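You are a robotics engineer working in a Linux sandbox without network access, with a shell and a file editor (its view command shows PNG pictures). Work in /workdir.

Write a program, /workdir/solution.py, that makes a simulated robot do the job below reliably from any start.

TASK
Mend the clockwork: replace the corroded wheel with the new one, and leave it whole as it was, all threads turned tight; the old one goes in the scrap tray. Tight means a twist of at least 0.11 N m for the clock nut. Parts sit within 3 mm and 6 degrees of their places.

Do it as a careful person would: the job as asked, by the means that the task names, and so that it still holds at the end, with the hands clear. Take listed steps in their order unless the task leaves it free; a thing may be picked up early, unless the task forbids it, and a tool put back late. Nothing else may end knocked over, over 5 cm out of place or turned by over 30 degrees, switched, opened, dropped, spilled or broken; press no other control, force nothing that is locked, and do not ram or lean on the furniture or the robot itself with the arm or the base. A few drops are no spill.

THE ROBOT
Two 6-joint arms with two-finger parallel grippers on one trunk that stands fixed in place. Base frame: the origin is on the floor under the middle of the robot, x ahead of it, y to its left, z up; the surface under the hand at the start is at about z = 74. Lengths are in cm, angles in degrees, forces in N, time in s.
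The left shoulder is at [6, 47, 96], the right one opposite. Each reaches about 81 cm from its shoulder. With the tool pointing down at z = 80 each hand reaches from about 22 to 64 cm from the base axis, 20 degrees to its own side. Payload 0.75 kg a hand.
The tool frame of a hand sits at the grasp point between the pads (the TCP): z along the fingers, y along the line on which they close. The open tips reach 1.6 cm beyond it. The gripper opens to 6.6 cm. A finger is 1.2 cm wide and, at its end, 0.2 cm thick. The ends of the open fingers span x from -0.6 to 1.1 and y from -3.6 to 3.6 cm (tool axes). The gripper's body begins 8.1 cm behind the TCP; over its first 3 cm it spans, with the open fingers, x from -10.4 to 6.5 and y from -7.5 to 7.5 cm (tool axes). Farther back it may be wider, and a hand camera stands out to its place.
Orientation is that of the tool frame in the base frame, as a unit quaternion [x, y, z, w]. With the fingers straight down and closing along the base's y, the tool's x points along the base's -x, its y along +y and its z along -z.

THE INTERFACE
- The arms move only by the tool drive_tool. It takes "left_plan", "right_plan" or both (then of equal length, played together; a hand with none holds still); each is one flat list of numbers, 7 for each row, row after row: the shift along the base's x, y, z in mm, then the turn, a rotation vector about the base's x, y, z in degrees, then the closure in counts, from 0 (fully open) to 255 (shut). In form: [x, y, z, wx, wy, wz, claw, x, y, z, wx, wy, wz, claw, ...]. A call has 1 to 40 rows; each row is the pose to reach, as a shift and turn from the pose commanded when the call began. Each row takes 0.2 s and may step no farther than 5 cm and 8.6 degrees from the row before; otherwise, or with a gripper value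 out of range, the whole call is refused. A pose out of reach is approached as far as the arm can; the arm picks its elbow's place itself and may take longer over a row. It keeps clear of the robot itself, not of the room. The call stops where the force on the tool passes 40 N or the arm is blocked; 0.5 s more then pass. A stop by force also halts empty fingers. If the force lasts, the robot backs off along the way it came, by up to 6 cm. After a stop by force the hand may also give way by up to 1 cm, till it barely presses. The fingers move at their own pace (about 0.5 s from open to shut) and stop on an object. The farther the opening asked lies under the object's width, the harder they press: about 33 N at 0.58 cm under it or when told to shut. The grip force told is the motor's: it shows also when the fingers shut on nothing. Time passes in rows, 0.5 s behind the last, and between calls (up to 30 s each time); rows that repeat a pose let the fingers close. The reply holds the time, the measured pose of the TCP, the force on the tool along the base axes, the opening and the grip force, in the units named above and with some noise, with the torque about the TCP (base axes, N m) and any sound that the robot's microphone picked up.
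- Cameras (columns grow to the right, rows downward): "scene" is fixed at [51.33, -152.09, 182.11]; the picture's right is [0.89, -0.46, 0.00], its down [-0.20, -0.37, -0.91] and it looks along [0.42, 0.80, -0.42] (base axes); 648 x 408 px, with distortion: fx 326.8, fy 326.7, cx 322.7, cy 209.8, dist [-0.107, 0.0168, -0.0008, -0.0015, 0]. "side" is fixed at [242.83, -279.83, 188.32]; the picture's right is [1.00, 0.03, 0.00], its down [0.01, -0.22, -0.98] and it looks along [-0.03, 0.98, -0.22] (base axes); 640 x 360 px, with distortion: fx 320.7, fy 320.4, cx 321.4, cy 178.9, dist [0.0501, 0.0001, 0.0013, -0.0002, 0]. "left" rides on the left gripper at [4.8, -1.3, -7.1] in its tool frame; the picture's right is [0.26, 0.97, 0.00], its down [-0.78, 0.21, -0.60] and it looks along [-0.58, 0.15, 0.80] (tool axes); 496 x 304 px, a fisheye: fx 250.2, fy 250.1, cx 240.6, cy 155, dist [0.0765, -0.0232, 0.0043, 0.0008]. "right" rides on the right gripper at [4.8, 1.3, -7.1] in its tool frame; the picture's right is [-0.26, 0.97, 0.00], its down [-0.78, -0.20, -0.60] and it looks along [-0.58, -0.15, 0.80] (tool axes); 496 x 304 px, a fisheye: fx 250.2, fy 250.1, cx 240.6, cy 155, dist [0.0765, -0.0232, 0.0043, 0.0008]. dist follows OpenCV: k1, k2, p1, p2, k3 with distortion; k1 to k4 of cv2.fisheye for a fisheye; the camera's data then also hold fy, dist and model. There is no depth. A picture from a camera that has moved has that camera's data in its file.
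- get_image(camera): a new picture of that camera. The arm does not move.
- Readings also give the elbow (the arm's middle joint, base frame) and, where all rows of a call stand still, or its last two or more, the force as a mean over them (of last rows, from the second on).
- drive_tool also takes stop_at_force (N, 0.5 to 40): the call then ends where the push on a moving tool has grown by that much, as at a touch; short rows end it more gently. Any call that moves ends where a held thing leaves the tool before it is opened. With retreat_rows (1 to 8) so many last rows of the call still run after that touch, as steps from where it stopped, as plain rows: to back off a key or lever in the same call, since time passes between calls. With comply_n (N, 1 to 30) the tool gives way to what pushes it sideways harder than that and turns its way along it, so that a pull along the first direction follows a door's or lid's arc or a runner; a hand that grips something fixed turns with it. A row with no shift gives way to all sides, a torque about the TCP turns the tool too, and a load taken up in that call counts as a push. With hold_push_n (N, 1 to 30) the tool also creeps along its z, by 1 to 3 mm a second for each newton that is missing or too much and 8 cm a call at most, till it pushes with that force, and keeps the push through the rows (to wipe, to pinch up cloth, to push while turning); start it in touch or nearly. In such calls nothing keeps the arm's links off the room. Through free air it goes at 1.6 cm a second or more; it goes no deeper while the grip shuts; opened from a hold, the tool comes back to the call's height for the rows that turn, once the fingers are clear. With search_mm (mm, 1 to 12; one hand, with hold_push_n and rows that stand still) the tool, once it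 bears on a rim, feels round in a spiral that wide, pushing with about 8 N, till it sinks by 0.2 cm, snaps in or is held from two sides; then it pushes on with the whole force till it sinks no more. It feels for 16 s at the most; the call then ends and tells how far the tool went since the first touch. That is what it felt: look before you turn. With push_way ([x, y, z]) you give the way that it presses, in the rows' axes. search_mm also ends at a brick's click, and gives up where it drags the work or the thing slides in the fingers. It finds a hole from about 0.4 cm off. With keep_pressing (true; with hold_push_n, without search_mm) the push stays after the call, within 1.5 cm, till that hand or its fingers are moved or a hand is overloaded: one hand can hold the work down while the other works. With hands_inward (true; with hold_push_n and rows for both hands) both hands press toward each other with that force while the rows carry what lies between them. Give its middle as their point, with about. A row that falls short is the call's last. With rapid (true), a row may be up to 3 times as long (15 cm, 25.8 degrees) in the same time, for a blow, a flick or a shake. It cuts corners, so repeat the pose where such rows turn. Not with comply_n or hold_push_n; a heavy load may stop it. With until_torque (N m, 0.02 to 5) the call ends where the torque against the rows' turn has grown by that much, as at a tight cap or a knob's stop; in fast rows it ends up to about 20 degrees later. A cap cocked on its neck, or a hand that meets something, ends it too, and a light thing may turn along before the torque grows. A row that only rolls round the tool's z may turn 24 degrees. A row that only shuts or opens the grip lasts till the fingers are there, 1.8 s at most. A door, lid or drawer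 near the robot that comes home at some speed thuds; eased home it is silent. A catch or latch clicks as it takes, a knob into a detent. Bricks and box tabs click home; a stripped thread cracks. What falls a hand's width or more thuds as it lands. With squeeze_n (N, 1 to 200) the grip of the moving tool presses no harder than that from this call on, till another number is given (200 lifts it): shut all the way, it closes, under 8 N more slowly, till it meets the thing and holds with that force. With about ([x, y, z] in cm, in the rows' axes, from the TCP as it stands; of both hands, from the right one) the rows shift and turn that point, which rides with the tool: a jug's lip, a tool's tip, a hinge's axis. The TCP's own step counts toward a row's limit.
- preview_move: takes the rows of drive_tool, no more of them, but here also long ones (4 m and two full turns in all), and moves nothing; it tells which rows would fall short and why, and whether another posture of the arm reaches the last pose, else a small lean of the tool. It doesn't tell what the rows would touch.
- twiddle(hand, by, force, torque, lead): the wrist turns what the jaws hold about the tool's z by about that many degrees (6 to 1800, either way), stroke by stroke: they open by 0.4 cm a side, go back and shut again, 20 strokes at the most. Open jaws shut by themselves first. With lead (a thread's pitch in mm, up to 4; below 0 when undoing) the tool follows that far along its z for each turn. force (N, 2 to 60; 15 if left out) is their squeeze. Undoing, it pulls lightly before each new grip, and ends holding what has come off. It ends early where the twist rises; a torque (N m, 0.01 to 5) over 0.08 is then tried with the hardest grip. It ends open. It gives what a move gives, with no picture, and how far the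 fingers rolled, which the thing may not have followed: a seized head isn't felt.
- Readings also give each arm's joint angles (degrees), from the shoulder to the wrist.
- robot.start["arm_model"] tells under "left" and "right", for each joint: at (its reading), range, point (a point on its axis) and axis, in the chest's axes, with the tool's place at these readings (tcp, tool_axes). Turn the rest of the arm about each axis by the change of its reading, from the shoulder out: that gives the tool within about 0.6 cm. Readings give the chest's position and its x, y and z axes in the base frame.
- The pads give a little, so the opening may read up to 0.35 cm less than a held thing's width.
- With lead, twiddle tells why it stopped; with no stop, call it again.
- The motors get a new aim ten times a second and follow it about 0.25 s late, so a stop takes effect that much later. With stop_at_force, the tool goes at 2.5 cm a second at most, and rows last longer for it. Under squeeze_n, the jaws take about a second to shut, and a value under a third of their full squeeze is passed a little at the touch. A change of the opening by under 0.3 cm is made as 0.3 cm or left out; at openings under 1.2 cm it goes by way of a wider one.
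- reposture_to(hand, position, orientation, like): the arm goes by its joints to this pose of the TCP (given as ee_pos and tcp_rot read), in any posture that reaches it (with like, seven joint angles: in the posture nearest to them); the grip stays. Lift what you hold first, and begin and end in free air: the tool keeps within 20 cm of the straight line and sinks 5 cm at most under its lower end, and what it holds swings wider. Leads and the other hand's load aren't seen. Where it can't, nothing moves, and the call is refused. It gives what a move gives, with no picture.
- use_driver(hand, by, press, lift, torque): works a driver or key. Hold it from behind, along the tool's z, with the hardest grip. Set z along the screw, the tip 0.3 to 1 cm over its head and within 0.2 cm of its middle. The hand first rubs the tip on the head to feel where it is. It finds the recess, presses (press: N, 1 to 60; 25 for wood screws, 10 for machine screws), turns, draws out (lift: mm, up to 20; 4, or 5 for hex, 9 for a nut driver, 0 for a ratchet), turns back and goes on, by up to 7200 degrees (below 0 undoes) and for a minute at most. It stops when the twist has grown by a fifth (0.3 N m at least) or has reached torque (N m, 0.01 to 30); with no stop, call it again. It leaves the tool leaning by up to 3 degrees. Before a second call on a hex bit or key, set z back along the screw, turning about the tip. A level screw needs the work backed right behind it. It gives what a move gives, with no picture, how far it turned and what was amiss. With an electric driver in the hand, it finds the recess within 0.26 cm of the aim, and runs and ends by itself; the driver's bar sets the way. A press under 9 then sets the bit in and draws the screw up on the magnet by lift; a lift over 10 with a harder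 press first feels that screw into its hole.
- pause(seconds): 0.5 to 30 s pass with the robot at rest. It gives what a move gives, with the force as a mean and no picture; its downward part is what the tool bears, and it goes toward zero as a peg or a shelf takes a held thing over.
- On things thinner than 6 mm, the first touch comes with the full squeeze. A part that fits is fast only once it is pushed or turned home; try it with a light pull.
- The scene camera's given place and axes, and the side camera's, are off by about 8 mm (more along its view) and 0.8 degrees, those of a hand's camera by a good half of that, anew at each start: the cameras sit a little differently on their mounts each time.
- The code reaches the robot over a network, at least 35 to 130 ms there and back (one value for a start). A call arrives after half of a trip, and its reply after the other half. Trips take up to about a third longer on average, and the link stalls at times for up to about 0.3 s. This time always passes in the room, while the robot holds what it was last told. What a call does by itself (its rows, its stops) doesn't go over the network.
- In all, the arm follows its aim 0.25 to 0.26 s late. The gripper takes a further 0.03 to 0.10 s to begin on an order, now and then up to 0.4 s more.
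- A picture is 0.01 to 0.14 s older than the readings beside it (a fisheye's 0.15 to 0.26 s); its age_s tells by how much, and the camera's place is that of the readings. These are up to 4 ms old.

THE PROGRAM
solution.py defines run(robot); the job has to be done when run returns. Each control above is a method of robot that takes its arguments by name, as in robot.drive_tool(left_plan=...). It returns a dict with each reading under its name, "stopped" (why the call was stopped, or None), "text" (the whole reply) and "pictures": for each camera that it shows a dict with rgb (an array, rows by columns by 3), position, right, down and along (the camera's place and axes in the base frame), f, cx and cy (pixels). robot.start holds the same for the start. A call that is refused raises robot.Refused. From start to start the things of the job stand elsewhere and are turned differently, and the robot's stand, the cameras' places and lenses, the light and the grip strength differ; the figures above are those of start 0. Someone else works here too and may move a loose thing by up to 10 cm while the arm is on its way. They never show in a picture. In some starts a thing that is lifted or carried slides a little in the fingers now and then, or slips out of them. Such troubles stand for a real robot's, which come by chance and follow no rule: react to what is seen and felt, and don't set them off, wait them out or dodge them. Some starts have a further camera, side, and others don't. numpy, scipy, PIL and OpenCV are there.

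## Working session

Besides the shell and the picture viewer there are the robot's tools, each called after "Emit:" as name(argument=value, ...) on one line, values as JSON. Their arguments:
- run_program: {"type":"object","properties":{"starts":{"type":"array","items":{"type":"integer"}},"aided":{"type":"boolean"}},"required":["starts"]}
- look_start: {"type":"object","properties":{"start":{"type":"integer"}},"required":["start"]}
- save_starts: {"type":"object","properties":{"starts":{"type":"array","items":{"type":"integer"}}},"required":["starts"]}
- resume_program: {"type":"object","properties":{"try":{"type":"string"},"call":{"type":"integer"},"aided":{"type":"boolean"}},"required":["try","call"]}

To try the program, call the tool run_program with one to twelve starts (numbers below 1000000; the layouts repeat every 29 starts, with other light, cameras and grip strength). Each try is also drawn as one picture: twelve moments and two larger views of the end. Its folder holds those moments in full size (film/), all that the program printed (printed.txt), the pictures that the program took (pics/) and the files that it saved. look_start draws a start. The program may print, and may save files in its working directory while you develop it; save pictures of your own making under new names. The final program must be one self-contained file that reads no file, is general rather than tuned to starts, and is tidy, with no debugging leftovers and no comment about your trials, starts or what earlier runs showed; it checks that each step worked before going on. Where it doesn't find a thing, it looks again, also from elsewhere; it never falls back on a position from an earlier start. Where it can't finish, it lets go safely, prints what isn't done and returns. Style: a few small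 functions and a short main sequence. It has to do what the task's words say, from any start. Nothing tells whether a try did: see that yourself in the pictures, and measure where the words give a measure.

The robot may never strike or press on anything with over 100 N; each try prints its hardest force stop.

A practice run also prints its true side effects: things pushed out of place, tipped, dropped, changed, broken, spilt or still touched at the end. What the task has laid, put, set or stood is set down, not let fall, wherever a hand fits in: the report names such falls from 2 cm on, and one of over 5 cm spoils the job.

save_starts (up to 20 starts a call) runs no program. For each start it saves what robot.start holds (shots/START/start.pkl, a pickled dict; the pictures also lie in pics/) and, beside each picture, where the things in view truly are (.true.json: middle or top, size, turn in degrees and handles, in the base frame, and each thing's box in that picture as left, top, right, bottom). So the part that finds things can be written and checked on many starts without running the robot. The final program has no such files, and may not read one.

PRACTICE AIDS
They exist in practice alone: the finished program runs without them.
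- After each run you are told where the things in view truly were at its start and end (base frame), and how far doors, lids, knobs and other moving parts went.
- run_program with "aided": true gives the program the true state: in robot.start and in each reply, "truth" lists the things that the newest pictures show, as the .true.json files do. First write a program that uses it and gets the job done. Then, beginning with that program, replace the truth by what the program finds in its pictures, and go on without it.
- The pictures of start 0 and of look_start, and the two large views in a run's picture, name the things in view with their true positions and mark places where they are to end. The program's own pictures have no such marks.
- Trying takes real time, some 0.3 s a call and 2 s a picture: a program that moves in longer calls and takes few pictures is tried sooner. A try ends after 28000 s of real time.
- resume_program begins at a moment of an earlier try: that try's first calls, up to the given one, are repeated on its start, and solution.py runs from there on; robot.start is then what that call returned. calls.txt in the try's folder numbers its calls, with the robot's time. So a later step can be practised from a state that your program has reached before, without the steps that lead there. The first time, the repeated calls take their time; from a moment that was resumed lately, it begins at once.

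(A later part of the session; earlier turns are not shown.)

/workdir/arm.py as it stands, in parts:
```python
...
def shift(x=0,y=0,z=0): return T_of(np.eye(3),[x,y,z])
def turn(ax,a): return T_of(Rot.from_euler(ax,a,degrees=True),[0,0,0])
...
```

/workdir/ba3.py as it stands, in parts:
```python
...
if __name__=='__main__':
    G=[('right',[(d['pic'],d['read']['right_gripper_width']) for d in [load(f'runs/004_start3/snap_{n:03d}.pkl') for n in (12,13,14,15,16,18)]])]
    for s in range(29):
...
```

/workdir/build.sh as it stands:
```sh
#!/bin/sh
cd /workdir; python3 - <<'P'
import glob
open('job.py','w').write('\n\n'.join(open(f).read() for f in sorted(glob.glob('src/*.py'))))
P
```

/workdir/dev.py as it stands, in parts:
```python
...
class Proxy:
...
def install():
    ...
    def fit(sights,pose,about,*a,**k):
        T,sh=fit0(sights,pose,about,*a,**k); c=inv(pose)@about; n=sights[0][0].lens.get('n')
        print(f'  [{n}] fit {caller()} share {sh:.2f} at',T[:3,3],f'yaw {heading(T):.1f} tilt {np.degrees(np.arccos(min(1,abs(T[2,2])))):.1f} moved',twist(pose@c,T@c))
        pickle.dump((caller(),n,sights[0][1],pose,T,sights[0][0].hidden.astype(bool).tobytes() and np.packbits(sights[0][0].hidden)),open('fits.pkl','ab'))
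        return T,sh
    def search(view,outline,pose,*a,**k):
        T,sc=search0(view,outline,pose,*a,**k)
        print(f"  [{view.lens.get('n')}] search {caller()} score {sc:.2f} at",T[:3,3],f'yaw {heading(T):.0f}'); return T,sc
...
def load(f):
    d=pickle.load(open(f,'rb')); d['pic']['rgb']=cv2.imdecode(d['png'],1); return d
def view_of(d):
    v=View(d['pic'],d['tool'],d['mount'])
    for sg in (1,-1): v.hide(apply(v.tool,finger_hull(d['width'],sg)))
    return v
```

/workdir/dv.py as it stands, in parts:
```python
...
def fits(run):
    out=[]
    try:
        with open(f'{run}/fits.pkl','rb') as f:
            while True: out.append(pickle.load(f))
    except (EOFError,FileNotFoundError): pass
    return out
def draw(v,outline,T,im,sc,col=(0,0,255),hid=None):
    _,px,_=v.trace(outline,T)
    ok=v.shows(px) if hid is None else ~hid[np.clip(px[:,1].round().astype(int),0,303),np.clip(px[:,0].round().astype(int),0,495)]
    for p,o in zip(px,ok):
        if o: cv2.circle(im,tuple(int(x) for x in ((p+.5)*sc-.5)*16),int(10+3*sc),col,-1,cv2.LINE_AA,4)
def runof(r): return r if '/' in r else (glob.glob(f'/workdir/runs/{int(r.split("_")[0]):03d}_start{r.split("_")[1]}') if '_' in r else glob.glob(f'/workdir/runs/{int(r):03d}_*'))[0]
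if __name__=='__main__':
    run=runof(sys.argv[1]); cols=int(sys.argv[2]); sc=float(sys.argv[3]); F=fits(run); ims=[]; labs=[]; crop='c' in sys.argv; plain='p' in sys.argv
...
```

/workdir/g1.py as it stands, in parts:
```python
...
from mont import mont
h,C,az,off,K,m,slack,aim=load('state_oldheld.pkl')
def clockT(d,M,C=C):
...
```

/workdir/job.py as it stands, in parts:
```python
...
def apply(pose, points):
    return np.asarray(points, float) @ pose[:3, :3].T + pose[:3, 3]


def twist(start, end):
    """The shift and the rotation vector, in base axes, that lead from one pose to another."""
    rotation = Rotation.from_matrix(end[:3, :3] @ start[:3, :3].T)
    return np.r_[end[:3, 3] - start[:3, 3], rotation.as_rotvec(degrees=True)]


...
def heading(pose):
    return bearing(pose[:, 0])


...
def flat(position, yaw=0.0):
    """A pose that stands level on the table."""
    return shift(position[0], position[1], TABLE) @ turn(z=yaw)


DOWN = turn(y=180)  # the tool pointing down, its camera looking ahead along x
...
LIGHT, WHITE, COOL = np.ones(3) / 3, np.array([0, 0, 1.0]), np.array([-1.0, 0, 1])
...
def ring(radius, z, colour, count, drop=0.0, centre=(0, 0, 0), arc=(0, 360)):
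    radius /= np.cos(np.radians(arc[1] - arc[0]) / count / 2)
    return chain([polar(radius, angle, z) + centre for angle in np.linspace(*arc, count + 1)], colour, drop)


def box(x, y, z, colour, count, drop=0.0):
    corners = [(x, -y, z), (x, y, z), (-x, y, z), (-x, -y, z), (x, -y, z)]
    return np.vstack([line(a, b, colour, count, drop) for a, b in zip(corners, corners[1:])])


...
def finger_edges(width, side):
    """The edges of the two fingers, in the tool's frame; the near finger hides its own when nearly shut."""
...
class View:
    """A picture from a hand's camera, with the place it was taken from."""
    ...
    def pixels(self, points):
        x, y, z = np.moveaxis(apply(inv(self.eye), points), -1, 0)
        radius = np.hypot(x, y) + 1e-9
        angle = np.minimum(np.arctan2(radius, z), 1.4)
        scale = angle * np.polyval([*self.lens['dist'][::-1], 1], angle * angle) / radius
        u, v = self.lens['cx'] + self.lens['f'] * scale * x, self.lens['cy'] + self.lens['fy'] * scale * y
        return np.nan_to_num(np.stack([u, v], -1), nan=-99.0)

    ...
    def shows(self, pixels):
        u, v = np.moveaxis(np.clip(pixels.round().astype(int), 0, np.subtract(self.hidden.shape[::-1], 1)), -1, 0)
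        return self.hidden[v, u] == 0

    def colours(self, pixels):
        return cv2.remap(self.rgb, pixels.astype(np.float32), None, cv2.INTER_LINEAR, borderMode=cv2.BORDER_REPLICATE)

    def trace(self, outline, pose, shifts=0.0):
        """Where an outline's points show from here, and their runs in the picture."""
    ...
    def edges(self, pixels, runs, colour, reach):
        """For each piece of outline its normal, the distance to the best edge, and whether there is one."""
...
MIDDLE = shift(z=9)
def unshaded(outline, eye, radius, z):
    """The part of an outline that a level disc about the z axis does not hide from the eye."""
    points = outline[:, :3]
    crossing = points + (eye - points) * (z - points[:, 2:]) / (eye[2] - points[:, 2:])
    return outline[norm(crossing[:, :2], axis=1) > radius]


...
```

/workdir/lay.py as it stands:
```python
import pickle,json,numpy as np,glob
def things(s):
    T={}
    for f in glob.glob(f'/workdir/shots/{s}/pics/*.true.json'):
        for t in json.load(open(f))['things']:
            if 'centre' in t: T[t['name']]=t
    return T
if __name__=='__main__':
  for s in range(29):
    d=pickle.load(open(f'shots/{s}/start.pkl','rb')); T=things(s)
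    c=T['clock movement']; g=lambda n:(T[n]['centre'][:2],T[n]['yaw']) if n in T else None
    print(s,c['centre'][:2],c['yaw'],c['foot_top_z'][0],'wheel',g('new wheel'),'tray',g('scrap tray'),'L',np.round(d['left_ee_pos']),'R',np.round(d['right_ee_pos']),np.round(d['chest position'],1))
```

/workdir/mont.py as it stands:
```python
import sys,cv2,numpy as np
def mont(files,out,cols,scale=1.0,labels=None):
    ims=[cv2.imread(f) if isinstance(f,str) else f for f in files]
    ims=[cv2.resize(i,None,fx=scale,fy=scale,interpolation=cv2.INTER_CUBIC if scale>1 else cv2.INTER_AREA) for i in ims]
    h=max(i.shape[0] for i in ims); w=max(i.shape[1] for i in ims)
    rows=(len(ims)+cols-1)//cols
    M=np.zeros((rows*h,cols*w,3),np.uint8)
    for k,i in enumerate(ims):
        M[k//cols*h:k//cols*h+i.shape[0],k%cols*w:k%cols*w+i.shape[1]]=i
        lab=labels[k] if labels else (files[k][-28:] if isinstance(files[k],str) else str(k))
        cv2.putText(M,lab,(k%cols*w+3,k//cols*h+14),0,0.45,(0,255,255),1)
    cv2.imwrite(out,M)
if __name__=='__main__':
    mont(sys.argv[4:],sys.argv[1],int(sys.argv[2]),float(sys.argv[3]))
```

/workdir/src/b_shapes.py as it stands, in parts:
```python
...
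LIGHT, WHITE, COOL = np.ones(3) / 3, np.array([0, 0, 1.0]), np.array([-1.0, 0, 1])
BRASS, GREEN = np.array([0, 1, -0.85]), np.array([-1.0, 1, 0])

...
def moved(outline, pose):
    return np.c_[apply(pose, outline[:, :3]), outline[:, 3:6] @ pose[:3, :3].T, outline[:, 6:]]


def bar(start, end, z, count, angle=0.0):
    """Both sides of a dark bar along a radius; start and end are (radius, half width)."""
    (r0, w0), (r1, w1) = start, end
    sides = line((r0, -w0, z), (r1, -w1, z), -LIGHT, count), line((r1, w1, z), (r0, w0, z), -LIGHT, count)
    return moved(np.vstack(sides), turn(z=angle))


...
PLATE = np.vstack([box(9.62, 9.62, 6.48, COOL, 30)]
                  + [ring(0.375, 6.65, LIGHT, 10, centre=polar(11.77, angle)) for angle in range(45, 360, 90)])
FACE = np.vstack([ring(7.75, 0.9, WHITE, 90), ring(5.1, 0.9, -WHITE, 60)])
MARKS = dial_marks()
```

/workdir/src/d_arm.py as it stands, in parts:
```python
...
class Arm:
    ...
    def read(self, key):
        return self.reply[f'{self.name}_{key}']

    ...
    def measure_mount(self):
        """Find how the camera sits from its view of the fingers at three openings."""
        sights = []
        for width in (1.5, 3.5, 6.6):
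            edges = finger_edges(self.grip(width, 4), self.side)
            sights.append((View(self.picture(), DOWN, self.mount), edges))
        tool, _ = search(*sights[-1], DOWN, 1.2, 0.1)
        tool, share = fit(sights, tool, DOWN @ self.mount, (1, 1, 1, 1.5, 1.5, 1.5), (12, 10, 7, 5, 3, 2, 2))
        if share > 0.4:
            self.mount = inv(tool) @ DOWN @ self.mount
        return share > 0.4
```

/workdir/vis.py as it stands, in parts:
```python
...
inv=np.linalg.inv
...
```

```bash
cd /workdir; grep -h "fit measure_mount" runs/022_*/log.txt | awk '{printf "%s ", $5}'; echo; grep -h "search find_clock" runs/022_*/log.txt | awk '{printf "%s ", $5}'; echo;  grep -h "fit calib" runs/022_*/log.txt | awk '{print $5}' | sort | head -8 | tr '\n' ' '
cat > t2.py <<'E'
from dev import *
from mont import mont
import lay
ims=[]; labs=[]
X,Y=np.meshgrid(np.arange(75,15,-1/3),np.arange(65,-70,-1/3),indexing='ij'); G=np.stack([X,Y,0*X+74],-1)
for run in sorted(glob.glob('runs/02[12]_*'))[:14]:
    ds=[load(f) for f in sorted(glob.glob(run+'/snap*'))]; ds=[d for d in ds if 'survey' in d['tag']]
    acc=np.zeros(G.shape); wt=np.zeros(G.shape[:2]); W=np.full(G.shape[:2],-1.); gs=[]
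    for d in ds:
        v=view_of(d); grey=np.median(np.vstack([v.rgb[270:300,10:90].reshape(-1,3),v.rgb[270:300,400:480].reshape(-1,3)]),0); v.rgb*=(grey.mean()+10)/(grey+10); gs.append(grey)
        px=v.pixels(G); ok=v.shows(px); c=v.colours(px); w=ok/norm(G-v.eye[:3,3],axis=-1)**12
        acc+=c*w[...,None]; wt+=w; c=cv2.GaussianBlur(c,(0,0),1.5)
        W=np.maximum(W,np.where(ok,(c[...,0]-c[...,2])/(c[...,0]+c[...,2]+20),-1))
    print(run,np.round(gs[0]),np.round(gs[-1]))
    im=np.clip(acc/(wt[...,None]+1e-40),0,255).astype(np.uint8)[...,::-1]
    ims+=[im,cv2.cvtColor(np.clip(W*1000,0,255).astype(np.uint8),cv2.COLOR_GRAY2BGR)]; labs+=[run[5:],'']
mont(ims,'v/m1.png',4,1,labs)
E
python3 t2.py
```

```text
0.87 0.84 1.00 0.87 0.93 0.98 0.72 0.78 0.96 0.30 0.67 0.83 0.64 0.86 0.88 0.98 0.91 0.96 0.98 0.80 0.88 0.97 0.15 0.81 0.84 0.96 0.74 0.86 0.95 0.80 0.75 0.69 0.87 0.91 0.96 0.87 0.90 0.97 
1.00 0.89 1.00 0.93 1.00 0.74 1.00 0.89 1.00 0.66 1.00 0.82 1.00 0.72 1.00 0.87 0.84 0.83 1.00 0.90 1.00 0.95 1.00 0.96 
0.57 0.62 0.64 0.65 0.65 0.67 0.69 0.70 runs/021_start22 [86. 82. 77.] [64. 59. 54.]
runs/021_start3 [ 83.  93. 101.] [ 89.  94. 100.]
runs/022_start29 [87. 89. 93.] [142. 152. 156.]
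runs/022_start30 [94. 93. 91.] [36. 35. 34.]
runs/022_start31 [112. 101.  94.] [78. 70. 62.]
runs/022_start33 [77. 74. 70.] [170. 160. 132.]
runs/022_start34 [88. 86. 83.] [51. 51. 48.]
runs/022_start35 [107. 106. 108.] [64. 66. 67.]
runs/022_start36 [82. 82. 86.] [73. 74. 76.]
runs/022_start37 [91. 91. 89.] [164. 165. 172.]
runs/022_start38 [85. 79. 76.] [78. 75. 73.]
runs/022_start39 [103. 102. 104.] [64. 61. 62.]
runs/022_start43 [90. 91. 94.] [126. 124. 133.]
runs/022_start44 [84. 87. 87.] [ 93.  96. 101.]
```

View /workdir/v/m1.png

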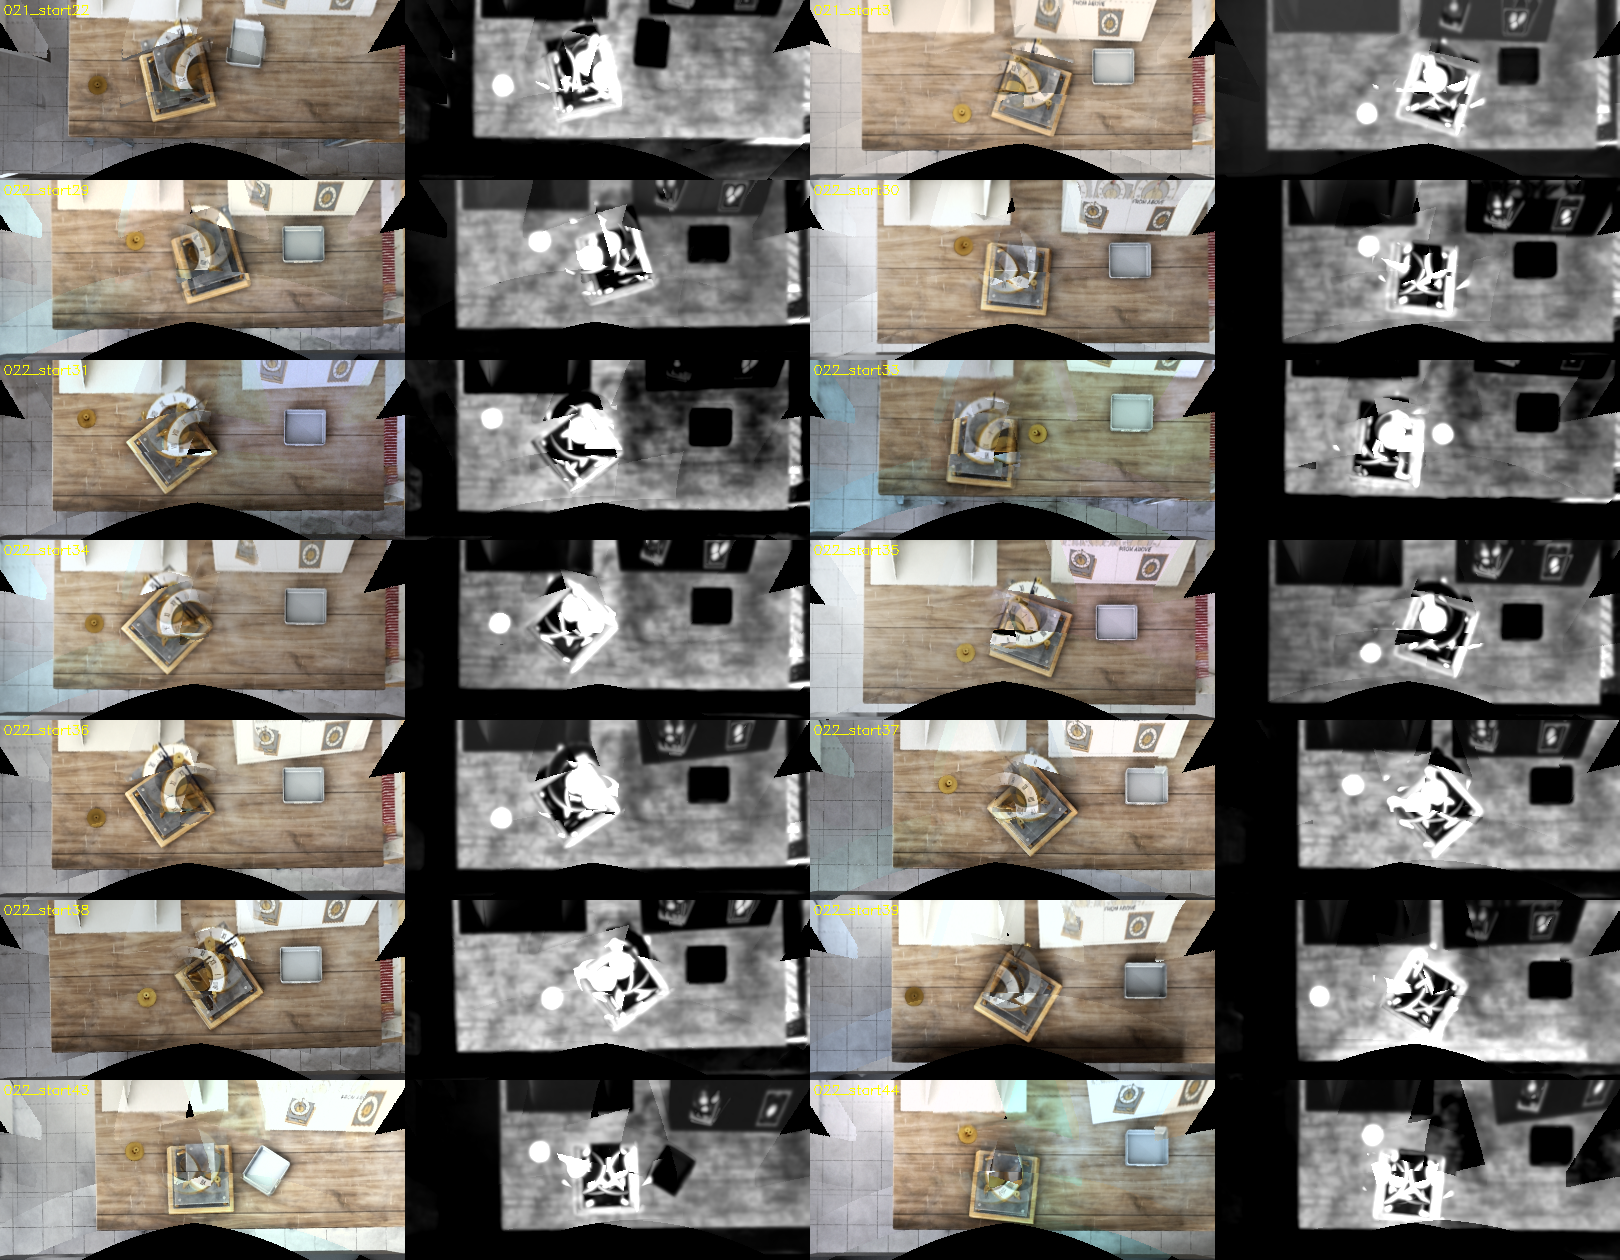

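```bash
cd /workdir; grep "measure_mount" runs/022_start33/log.txt runs/022_start37/log.txt | cut -c1-200
cat > t3.py <<'E'
from dev import *
from mont import mont
from dv import fits,draw
ims=[]
for run in ('runs/022_start33','runs/022_start37'):
    for f in fits(run):
        if 'mount' in f[0]:
            d=load(f'{run}/snap_{f[1]+2:03d}.pkl'); v=View(d['pic'],DOWN,d['mount']); im=d['pic']['rgb'][...,::-1].copy()
            draw(v,finger_edges(d['width'],1 if d['cam']=='left' else -1),f[4],im,1); ims.append(im)
mont(ims,'v/m1.png',4,1,['']*len(ims))
WH=ring(2.97,.3,np.array([0,1,-1.15]),40,.3); TR=box(6.5,5.5,2.4,COOL,6,2.4)
for run in sorted(glob.glob('runs/02[12]_*'))[:14]:
    ds=[load(f) for f in sorted(glob.glob(run+'/snap*'))]; tr={}
    for d in ds: tr.update(d['truth'])
    ds=[d for d in ds if 'survey' in d['tag']]; out=[]; t=time.time()
    for name,O,step,yaws in (('new wheel',WH,.5,(0,)),('scrap tray',TR,1,range(0,180,15))):
        s=''
        for d in ds:
            v=view_of(d); C=d['clock']
            T,sc=search(v,O,flat(v.tool[:3,3]+(6,0,0)),26,step,yaws,lambda p:norm((p-C[:3,3])[:,:2],axis=1)>13)
            e=norm(T[:2,3]-tr[name]['centre'][:2]); s+=f' {sc:.2f}'+('*' if e<2 else ' ')
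        out.append(s)
    print(run[5:].ljust(12),' | '.join(out),round(time.time()-t,1))
E
python3 t3.py
```

```text
runs/022_start33/log.txt:  [2] search measure_mount<measure_arms score 0.58 at [0.  0.4 0. ] yaw 180
runs/022_start33/log.txt:  [0] fit measure_mount<measure_arms share 0.30 at [-0.06 -0.02  0.43] yaw -174.5 tilt 1.5 moved [ 0.29 -0.96  0.51  0.81  1.28  5.53]
runs/022_start33/log.txt:  [5] search measure_mount<measure_arms score 0.58 at [-0.1  0.2  0. ] yaw 180
runs/022_start33/log.txt:  [3] fit measure_mount<measure_arms share 0.67 at [-0.55 -0.1   0.6 ] yaw -179.7 tilt 0.6 moved [-0.52 -0.32  0.55 -0.06 -0.64  0.32]
runs/022_start33/log.txt:  [8] search measure_mount<measure_arms score 0.62 at [ 0.  -0.3  0. ] yaw 180
runs/022_start33/log.txt:  [6] fit measure_mount<measure_arms share 0.83 at [-0.26  0.01  0.38] yaw 179.9 tilt 0.7 moved [-0.34  0.34  0.32 -0.2  -0.69 -0.14]
runs/022_start33/log.txt:  [29] search measure_mount score 0.68 at [0.2 0.  0. ] yaw 180
runs/022_start33/log.txt:  [27] fit measure_mount share 0.64 at [-0.01  0.    0.02] yaw -180.0 tilt 0.0 moved [-0.21  0.    0.01  0.01 -0.03  0.01]
runs/022_start37/log.txt:  [2] search measure_mount<measure_arms score 0.44 at [0.9 0.7 0. ] yaw 180
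runs/022_start37/log.txt:  [0] fit measure_mount<measure_arms share 0.15 at [0.9  0.23 0.04] yaw -177.2 tilt 2.4 moved [ 0.32 -0.54  0.26 -1.64  1.75  2.86]
runs/022_start37/log.txt:  [5] search measure_mount<measure_arms score 0.45 at [-0.2 -0.2  0. ] yaw 180
runs/022_start37/log.txt:  [3] fit measure_mount<measure_arms share 0.81 at [-0.27 -0.18  0.59] yaw 179.0 tilt 0.4 moved [-0.08  0.15  0.61 -0.43  0.08 -1.01]
runs/022_start37/log.txt:  [8] search measure_mount<measure_arms score 0.63 at [ 0.1 -0.1  0. ] yaw 180
runs/022_start37/log.txt:  [6] fit measure_mount<measure_arms share 0.84 at [-0.1   0.23  0.6 ] yaw 179.7 tilt 0.3 moved [-0.23  0.38  0.57 -0.2  -0.25 -0.27]
runs/022_start37/log.txt:  [29] search measure_mount score 0.89 at [0. 0. 0.] yaw 180
runs/022_start37/log.txt:  [27] fit measure_mount share 0.96 at [-0.   -0.   -0.01] yaw -180.0 tilt 0.1 moved [ 0.01  0.    0.   -0.03  0.14  0.01]
021_start22   1.00* 0.86* 1.00* 0.47  0.36  0.37  |  0.56  0.55  0.58  0.85  0.92* 0.60  1.9
021_start3    0.33  1.00* 1.00* 0.50  0.45  0.40  |  0.46  0.50  0.66  1.00* 0.95* 0.98* 2.0
022_start29   1.00* 1.00* 0.51  0.52  0.44  0.45  |  0.57  0.49  0.42  1.00* 0.90* 1.00* 1.9
022_start30   1.00* 1.00* 0.35  0.63  0.35  0.52  |  0.52  0.59  0.41  1.00* 0.51  1.00* 1.9
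022_start31   1.00* 1.00* 1.00* 0.52  0.39  0.35  |  0.50  0.60  0.53  1.00* 0.90* 1.00* 1.8
022_start33   0.45  0.61  0.48  1.00* 1.00* 0.36  |  0.53  0.57  0.53  1.00* 0.67* 1.00* 2.0
022_start34   1.00* 0.79* 1.00* 0.52  0.39  0.36  |  0.51  0.55  0.48  1.00* 0.61* 1.00* 1.8
022_start35   0.33  1.00* 1.00* 0.58  0.68* 0.52  |  0.51  0.50  0.45  1.00* 0.61* 1.00* 1.8
022_start36   1.00* 0.86* 1.00* 0.51  0.37  0.39  |  0.51  0.52  0.43  1.00* 0.76* 1.00* 1.9
022_start37   1.00* 1.00* 0.43  0.51  0.49  0.42  |  0.58  0.58  0.43  1.00* 0.55  1.00* 1.9
022_start38   0.54* 1.00* 0.93* 0.53  0.50  0.35  |  0.51  0.53  0.46  1.00* 1.00* 1.00* 2.0
022_start39   1.00* 1.00* 1.00* 0.49  0.54  0.56  |  0.66  0.68  0.55  1.00* 0.62  1.00* 1.9
022_start43   1.00* 1.00* 0.36  0.47  0.41  0.37  |  0.62  0.53  0.64  0.96* 0.99* 1.00* 1.9
022_start44   1.00* 1.00* 0.49  0.54  0.49  0.36  |  0.66  0.56  0.53  1.00* 0.51  1.00* 2.0
```

View /workdir/v/m1.png

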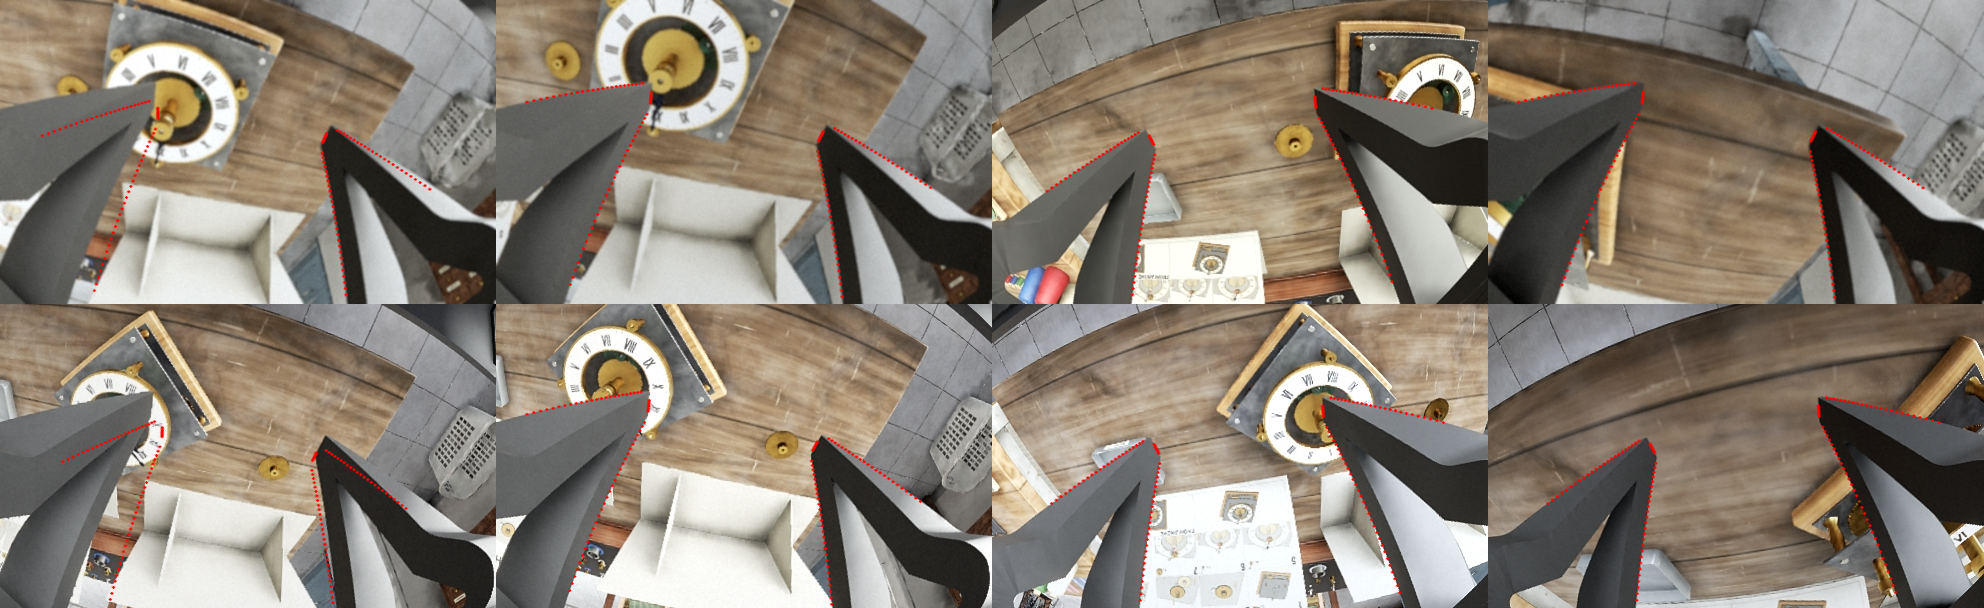

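```bash
cd /workdir; python3 - <<'E'
s=open('src/d_arm.py').read()
s=s.replace("""        tool, _ = search(*sights[-1], DOWN, 1.2, 0.1)
        tool, share = fit(sights, tool, DOWN @ self.mount, (1, 1, 1, 1.5, 1.5, 1.5), (12, 10, 7, 5, 3, 2, 2))
        if share > 0.4:
            self.mount = inv(tool) @ DOWN @ self.mount
        return share > 0.4
""","""        guesses = [search(*sights[-1], shift(z=z) @ DOWN, 1.2, 0.1)[0] for z in np.arange(-1, 1.1, 0.4)]
        fits = [fit(sights, guess, DOWN @ self.mount, (1, 1, 1, 1.5, 1.5, 1.5), (10, 7, 5, 3, 2, 2))
                for guess in guesses]
        tool, share = max(fits, key=lambda result: result[1])
        if share > 0.55:
            self.mount = inv(tool) @ DOWN @ self.mount
        return share > 0.55
""")
open('src/d_arm.py','w').write(s)
s=open('src/b_shapes.py').read()
s=s.replace("np.array([0, 1, -0.85])","np.array([0, 1, -1.15])")
open('src/b_shapes.py','w').write(s)
E
./build.sh
cat > t4.py <<'E'
from dev import *
from mont import mont
from dv import draw
import arm as old
h,C0,az,off,K,m,slack,aim=old.load('state_oldheld.pkl'); C0=C0@turn(z=90)
def ov(f):
    d=pickle.load(open(f'runs/{f[:3]}_start3/snap_{int(f[4:]):03d}.pkl','rb')); d.update(tool=d['pose'],mount=K,width=d['read']['right_gripper_width']); return d,view_of(d)
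def clk(v,dial,hide=None):
    eye=apply(inv(C0),v.eye[:3,3]); O=PLATE
    if dial: O=np.vstack([unshaded(unshaded(PLATE,eye,8.3,9.7),eye,8.3,8.8),moved(np.vstack([FACE,MARKS]),shift(z=8.8))])
    T,_=search(v,O[::3],C0,1.5,.15)
    return fit([(v,O)],T,T@MIDDLE,(.5,.5,.1,.15,.15,2))
def offs(v,O,T):
    pts,px,runs=v.trace(O,T); n,o,f=v.edges(px,runs,O[:,6:9],4); ok=f&v.shows(px)
    out=np.cross(moved(O,T)[:,3:6],T[:3,2]); out/=norm(out,axis=1,keepdims=True); g=((v.pixels(pts+.01*out)-px)*n).sum(1)/.01
    face=abs(pts[:,2]-moved(O,T)[:,2])>.05
    s=lambda k:(f'{np.median((o/g)[k]):+.3f}~{np.median(abs((o/g)[k]-np.median((o/g)[k]))):.3f}({k.sum()})' if k.any() else '-')
    return s(ok&~face)+' '+s(ok&face)
if __name__=='__main__':
  ims=[]
  sets={'nut':((0,0,12.3),[ring(1.05,1.5,BRASS,28,1.5),ring(.23,1.5,-LIGHT,10)],1,['016_9','016_10']),
   'min':((0,0,11.3),[ring(.85,1.,BRASS,28,1.),bar((1.3,.165),(6.3,.11),.17,10)],1,['016_15','016_16','016_17']),
   'hour':((0,0,10.2),[ring(1.,1.,BRASS,28,1.),bar((1.3,.165),(3.6,.165),.17,6)],1,['016_22','016_23','016_24']),
   'hw':((0,0,7.5),[ring(3.2,.4,BRASS,48,.4),ring(.43,3.6,-BRASS,12),ring(.75,3.6,BRASS,20,np.nan)],0,['020_4','020_5']),
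   'old':((-2.94,2.94,6.8),[ring(2.97,.3,GREEN,48,.3),ring(.25,1.7,-GREEN,10)],0,['020_11','020_12','020_13'])}
  for name,(seat,Os,dial,fs) in sets.items():
    for f in fs:
        d,v=ov(f); C,sh=clk(v,dial); T=C@shift(*seat); O=np.vstack(Os)
        T2,s2=fit([(v,O)],T,T@shift(z=1),(.3,.3,.3,1,3,3))
        print(name,f,f'{sh:.2f}',' | '.join(offs(v,o,T) for o in Os),f'{s2:.2f}',twist(T,T2))
        im=cv2.resize(d['pic']['rgb'][...,::-1],None,fx=2.2,fy=2.2,interpolation=cv2.INTER_CUBIC); draw(v,O,T,im,2.2); ims.append(im[:480,320:720])
  mont(ims,'v/m1.png',5,1,['']*20)
E
python3 t4.py
```

```text
nut 016_9 0.99 +0.016~0.010(16) -0.134~0.000(1) | +0.027~0.018(10) - 0.63 [-0.07 -0.02  0.15 -0.04 -0.17  0.  ]
nut 016_10 0.98 +0.082~0.056(6) -0.100~0.000(1) | +0.055~0.094(4) - 0.50 [ 0.16  0.02  0.31 -0.24 -1.03  0.01]
min 016_15 0.99 +0.035~0.003(3) - | +0.050~0.137(18) - 0.46 [ 0.35 -0.12  0.06 -0.07 -0.33  3.36]
min 016_16 0.95 -0.020~0.024(11) -0.022~0.023(9) | +0.032~0.116(15) - 0.58 [ 0.05 -0.01 -0.05 -0.11 -0.13  2.67]
min 016_17 0.94 +0.001~0.019(7) -0.038~0.012(8) | +0.093~0.056(13) - 0.77 [ 0.06 -0.04 -0.08 -0.17 -0.48  3.06]
hour 016_22 0.98 +0.070~0.000(1) +0.058~0.150(2) | +0.002~0.013(12) - 0.38 [ 0.08 -0.02 -0.02 -0.07 -0.26 -0.53]
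hour 016_23 0.95 +0.080~0.010(5) +0.045~0.021(3) | +0.018~0.032(12) - 0.42 [ 0.02  0.07  0.13 -0.05 -0.15 -0.4 ]
hour 016_24 0.94 +0.070~0.007(4) +0.020~0.000(1) | -0.010~0.016(11) - 0.45 [ 0.01  0.03  0.1   0.06  0.14 -0.49]
hw 020_4 1.00 +0.071~0.046(34) +0.152~0.012(13) | +0.053~0.036(11) - | - - 0.79 [-0.17 -0.12  0.5  -0.1   0.09  0.  ]
hw 020_5 0.97 +0.105~0.056(15) +0.137~0.011(4) | -0.020~0.095(6) - | -0.153~0.018(3) - 0.56 [-0.23 -0.11  0.38 -0.07  2.31  0.12]
old 020_11 1.00 +0.127~0.035(31) +0.179~0.009(13) | -0.036~0.022(10) - 0.81 [ 0.05 -0.25  0.61 -0.    0.19  0.  ]
old 020_12 0.85 +0.085~0.020(16) +0.039~0.030(4) | -0.042~0.028(10) - 0.80 [ 0.04 -0.26  0.4   0.14  0.26 -0.  ]
old 020_13 0.78 +0.112~0.050(10) +0.061~0.038(4) | -0.058~0.043(10) - 0.80 [ 0.07 -0.28  0.44 -0.33  0.12  0.  ]/workdir/t4.py:17: RuntimeWarning: divide by zero encountered in divide
  s=lambda k:(f'{np.median((o/g)[k]):+.3f}~{np.median(abs((o/g)[k]-np.median((o/g)[k]))):.3f}({k.sum()})' if k.any() else '-')
```

View /workdir/v/m1.png

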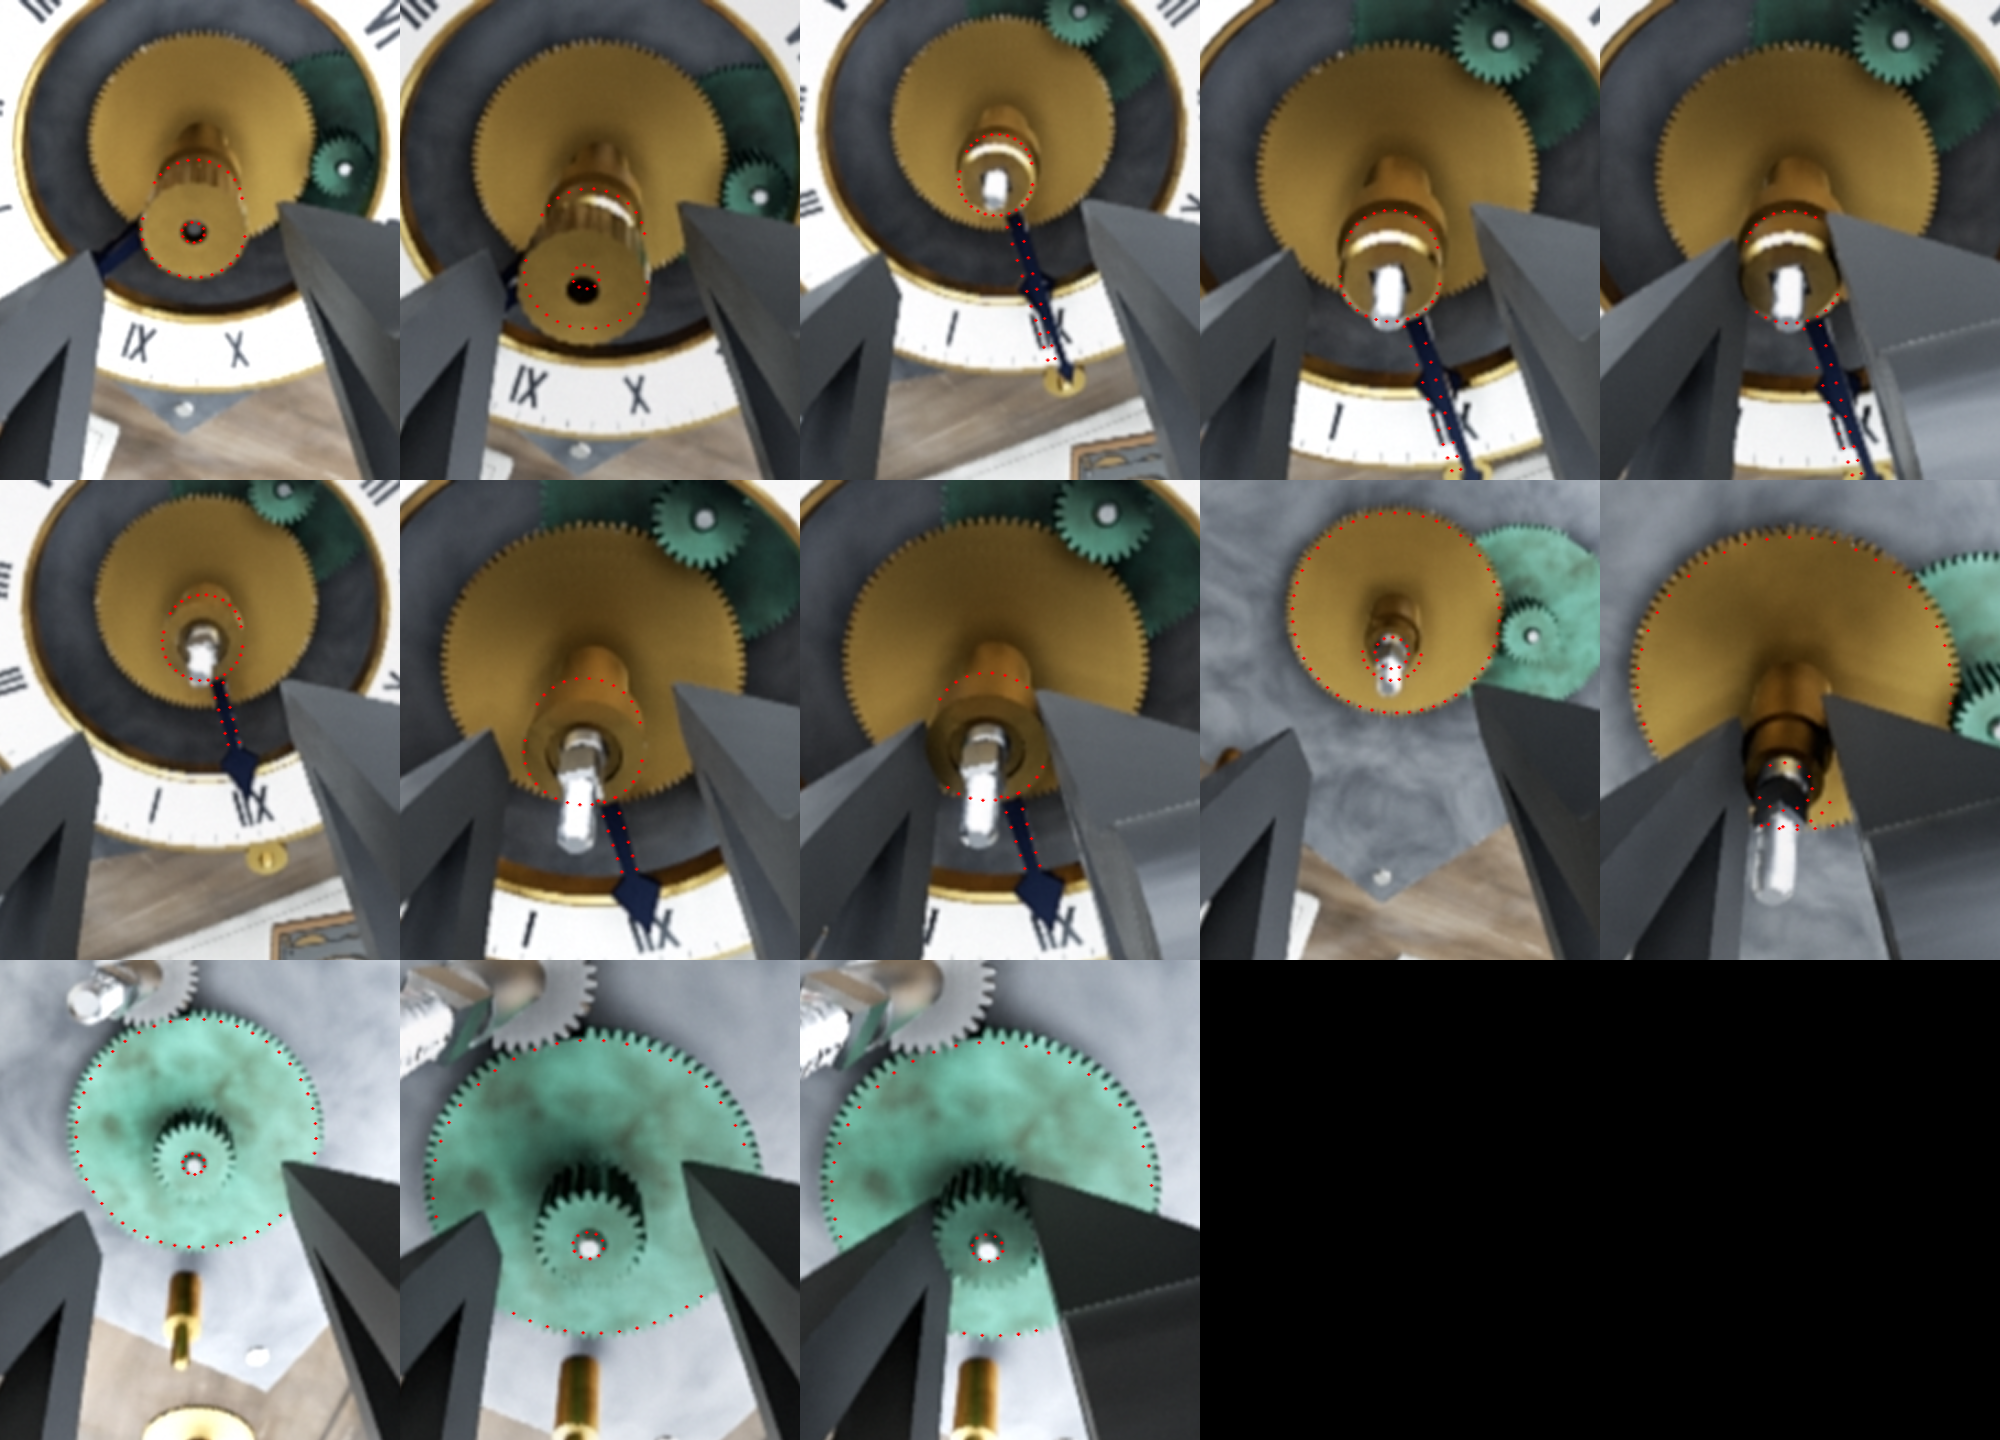

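```bash
cd /workdir; cat > t5.py <<'E'
from t4 import *
import lay
print(np.mean([apply(inv(flat(T['clock movement']['centre'],T['clock movement']['yaw']+90)),T['corroded wheel']['centre']) for T in map(lay.things,range(29)) if 'corroded wheel' in T],0)*10)
ims=[]
sq=moved(box(.3,.3,1.,-BRASS,2),turn(z=0))
sets={'clock nut':([ring(1.05,1.5,BRASS,28,1.5),ring(.24,1.5,-LIGHT,10)],['016_12','016_13','016_14'],.45),
   'minute hand':([ring(.85,1.,BRASS,28,1.),bar((1.3,.165),(6.3,.11),.17,10),sq],['016_19','016_20','016_21'],.35),
   'hour hand':([ring(1.05,1.,BRASS,28,1.),bar((1.3,.165),(3.6,.165),.17,6),ring(.62,1.,-LIGHT,16)],['016_26','016_27','016_28'],.35),
   'hour wheel':([ring(3.3,.4,BRASS,48,.4),ring(.43,3.6,-LIGHT,12)],['020_7','020_8','020_9'],1.9),
   'corroded wheel':([ring(3.08,.3,GREEN,48,.3),ring(.23,1.7,-LIGHT,10)],['020_14','020_15','020_17'],.7)}
for name,(Os,fs,tips) in sets.items():
    for f in fs:
        d,v=ov(f); O=np.vstack(Os); T=v.tool@DOWN@shift(z=-1.6-tips); parked='parked' in d['tag']
        if parked: T=flat(T[:3,3],heading(T))
        T1,sc=search(v,O,T,1.,.08,range(-10,11,2) if 'hand' in name else (0,))
        T2,s2=fit([(v,O)],T1,T1@shift(z=1),(.5,.5,.02,.1,.1,5) if parked else (.3,.3,.15,1,3,3))
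        print(name,f,f'{sc:.2f} {s2:.2f}',' | '.join(offs(v,o,T2) for o in Os),twist(np.eye(4),inv(T)@T2),[t['tilt'] for t in d['truth'] if t['name']==name])
        im=cv2.resize(d['pic']['rgb'][...,::-1],None,fx=2.2,fy=2.2,interpolation=cv2.INTER_CUBIC); draw(v,O,T2,im,2.2); ims.append(im[30:510,340:680])
mont(ims,'v/m1.png',6,1,['']*20)
E
python3 t5.py 2>/dev/null
```

```text
[-29.69  29.7   77.  ]
clock nut 016_12 0.96 0.70 -0.000~0.003(11) -0.136~0.021(9) | +0.018~0.006(10) - [ 0.05  0.02 -0.01  0.02 -1.18  0.  ] [0]
clock nut 016_13 1.00 0.73 +0.000~0.004(11) -0.120~0.016(9) | +0.015~0.001(10) - [ 0.07  0.02 -0.01  0.02 -1.62  0.  ] [0]
clock nut 016_14 1.00 0.76 +0.004~0.006(15) -0.065~0.025(13) | +0.009~0.015(10) - [ 0.88 -0.07 -0.   -0.   -0.   -0.  ] [0]
minute hand 016_19 1.00 0.86 -0.011~0.010(10) -0.006~0.005(9) | +0.031~0.033(16) - | -0.017~0.005(8) - [ 0.16 -0.02 -0.11 -0.04  0.35  6.58] [3]
minute hand 016_20 1.00 0.81 +0.005~0.002(11) +0.011~0.007(10) | +0.027~0.033(14) - | -0.030~0.006(8) - [ 0.15 -0.04  0.14 -0.17  1.07  7.51] [0]
minute hand 016_21 1.00 0.77 -0.005~0.009(15) -0.022~0.019(13) | +0.049~0.020(20) - | -0.052~0.010(8) - [ 0.8  -0.31 -0.    0.   -0.    8.95] [0]
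hour hand 016_26 0.93 0.94 -0.019~0.007(10) -0.004~0.002(9) | +0.008~0.017(11) - | +0.009~0.008(16) - [-0.08 -0.01 -0.1  -0.09 -0.09 -0.36] [4]
hour hand 016_27 0.95 0.94 +0.005~0.004(10) +0.007~0.003(9) | +0.014~0.008(10) - | +0.032~0.006(15) - [-0.08 -0.02  0.26 -0.04 -1.6  -1.24] [0]
hour hand 016_28 1.00 0.91 -0.007~0.005(16) -0.041~0.017(12) | -0.002~0.019(12) - | +0.012~0.006(16) - [ 0.14 -0.38 -0.   -0.   -0.   -1.51] [0]
hour wheel 020_7 0.93 0.88 +0.004~0.004(23) -0.013~0.013(9) | -0.013~0.016(9) - [ 0.03  0.01 -0.02 -0.15 -3.68 -0.04] [3]
hour wheel 020_8 1.00 0.88 +0.004~0.005(20) -0.017~0.008(11) | -0.014~0.015(9) - [-0.11  0.03 -0.03  0.26 -0.34  0.  ] [0]
hour wheel 020_9 1.00 0.91 +0.022~0.012(32) +0.009~0.014(12) | -0.028~0.024(12) - [ 0.33 -0.14  0.01 -0.   -0.    0.02] [0]
corroded wheel 020_14 0.96 0.88 +0.009~0.007(18) -0.011~0.009(12) | +0.018~0.014(10) - [-0.13  0.02  0.14 -0.29  0.05  0.  ] [1]
corroded wheel 020_15 0.96 0.85 +0.010~0.008(18) -0.013~0.012(12) | +0.016~0.015(10) - [-0.13  0.02  0.14 -0.28  0.    0.  ] [0]
corroded wheel 020_17 0.95 0.88 +0.005~0.008(18) -0.010~0.012(12) | +0.017~0.014(10) - [-0.13  0.02  0.14 -0.19  0.05  0.  ] [1]
```

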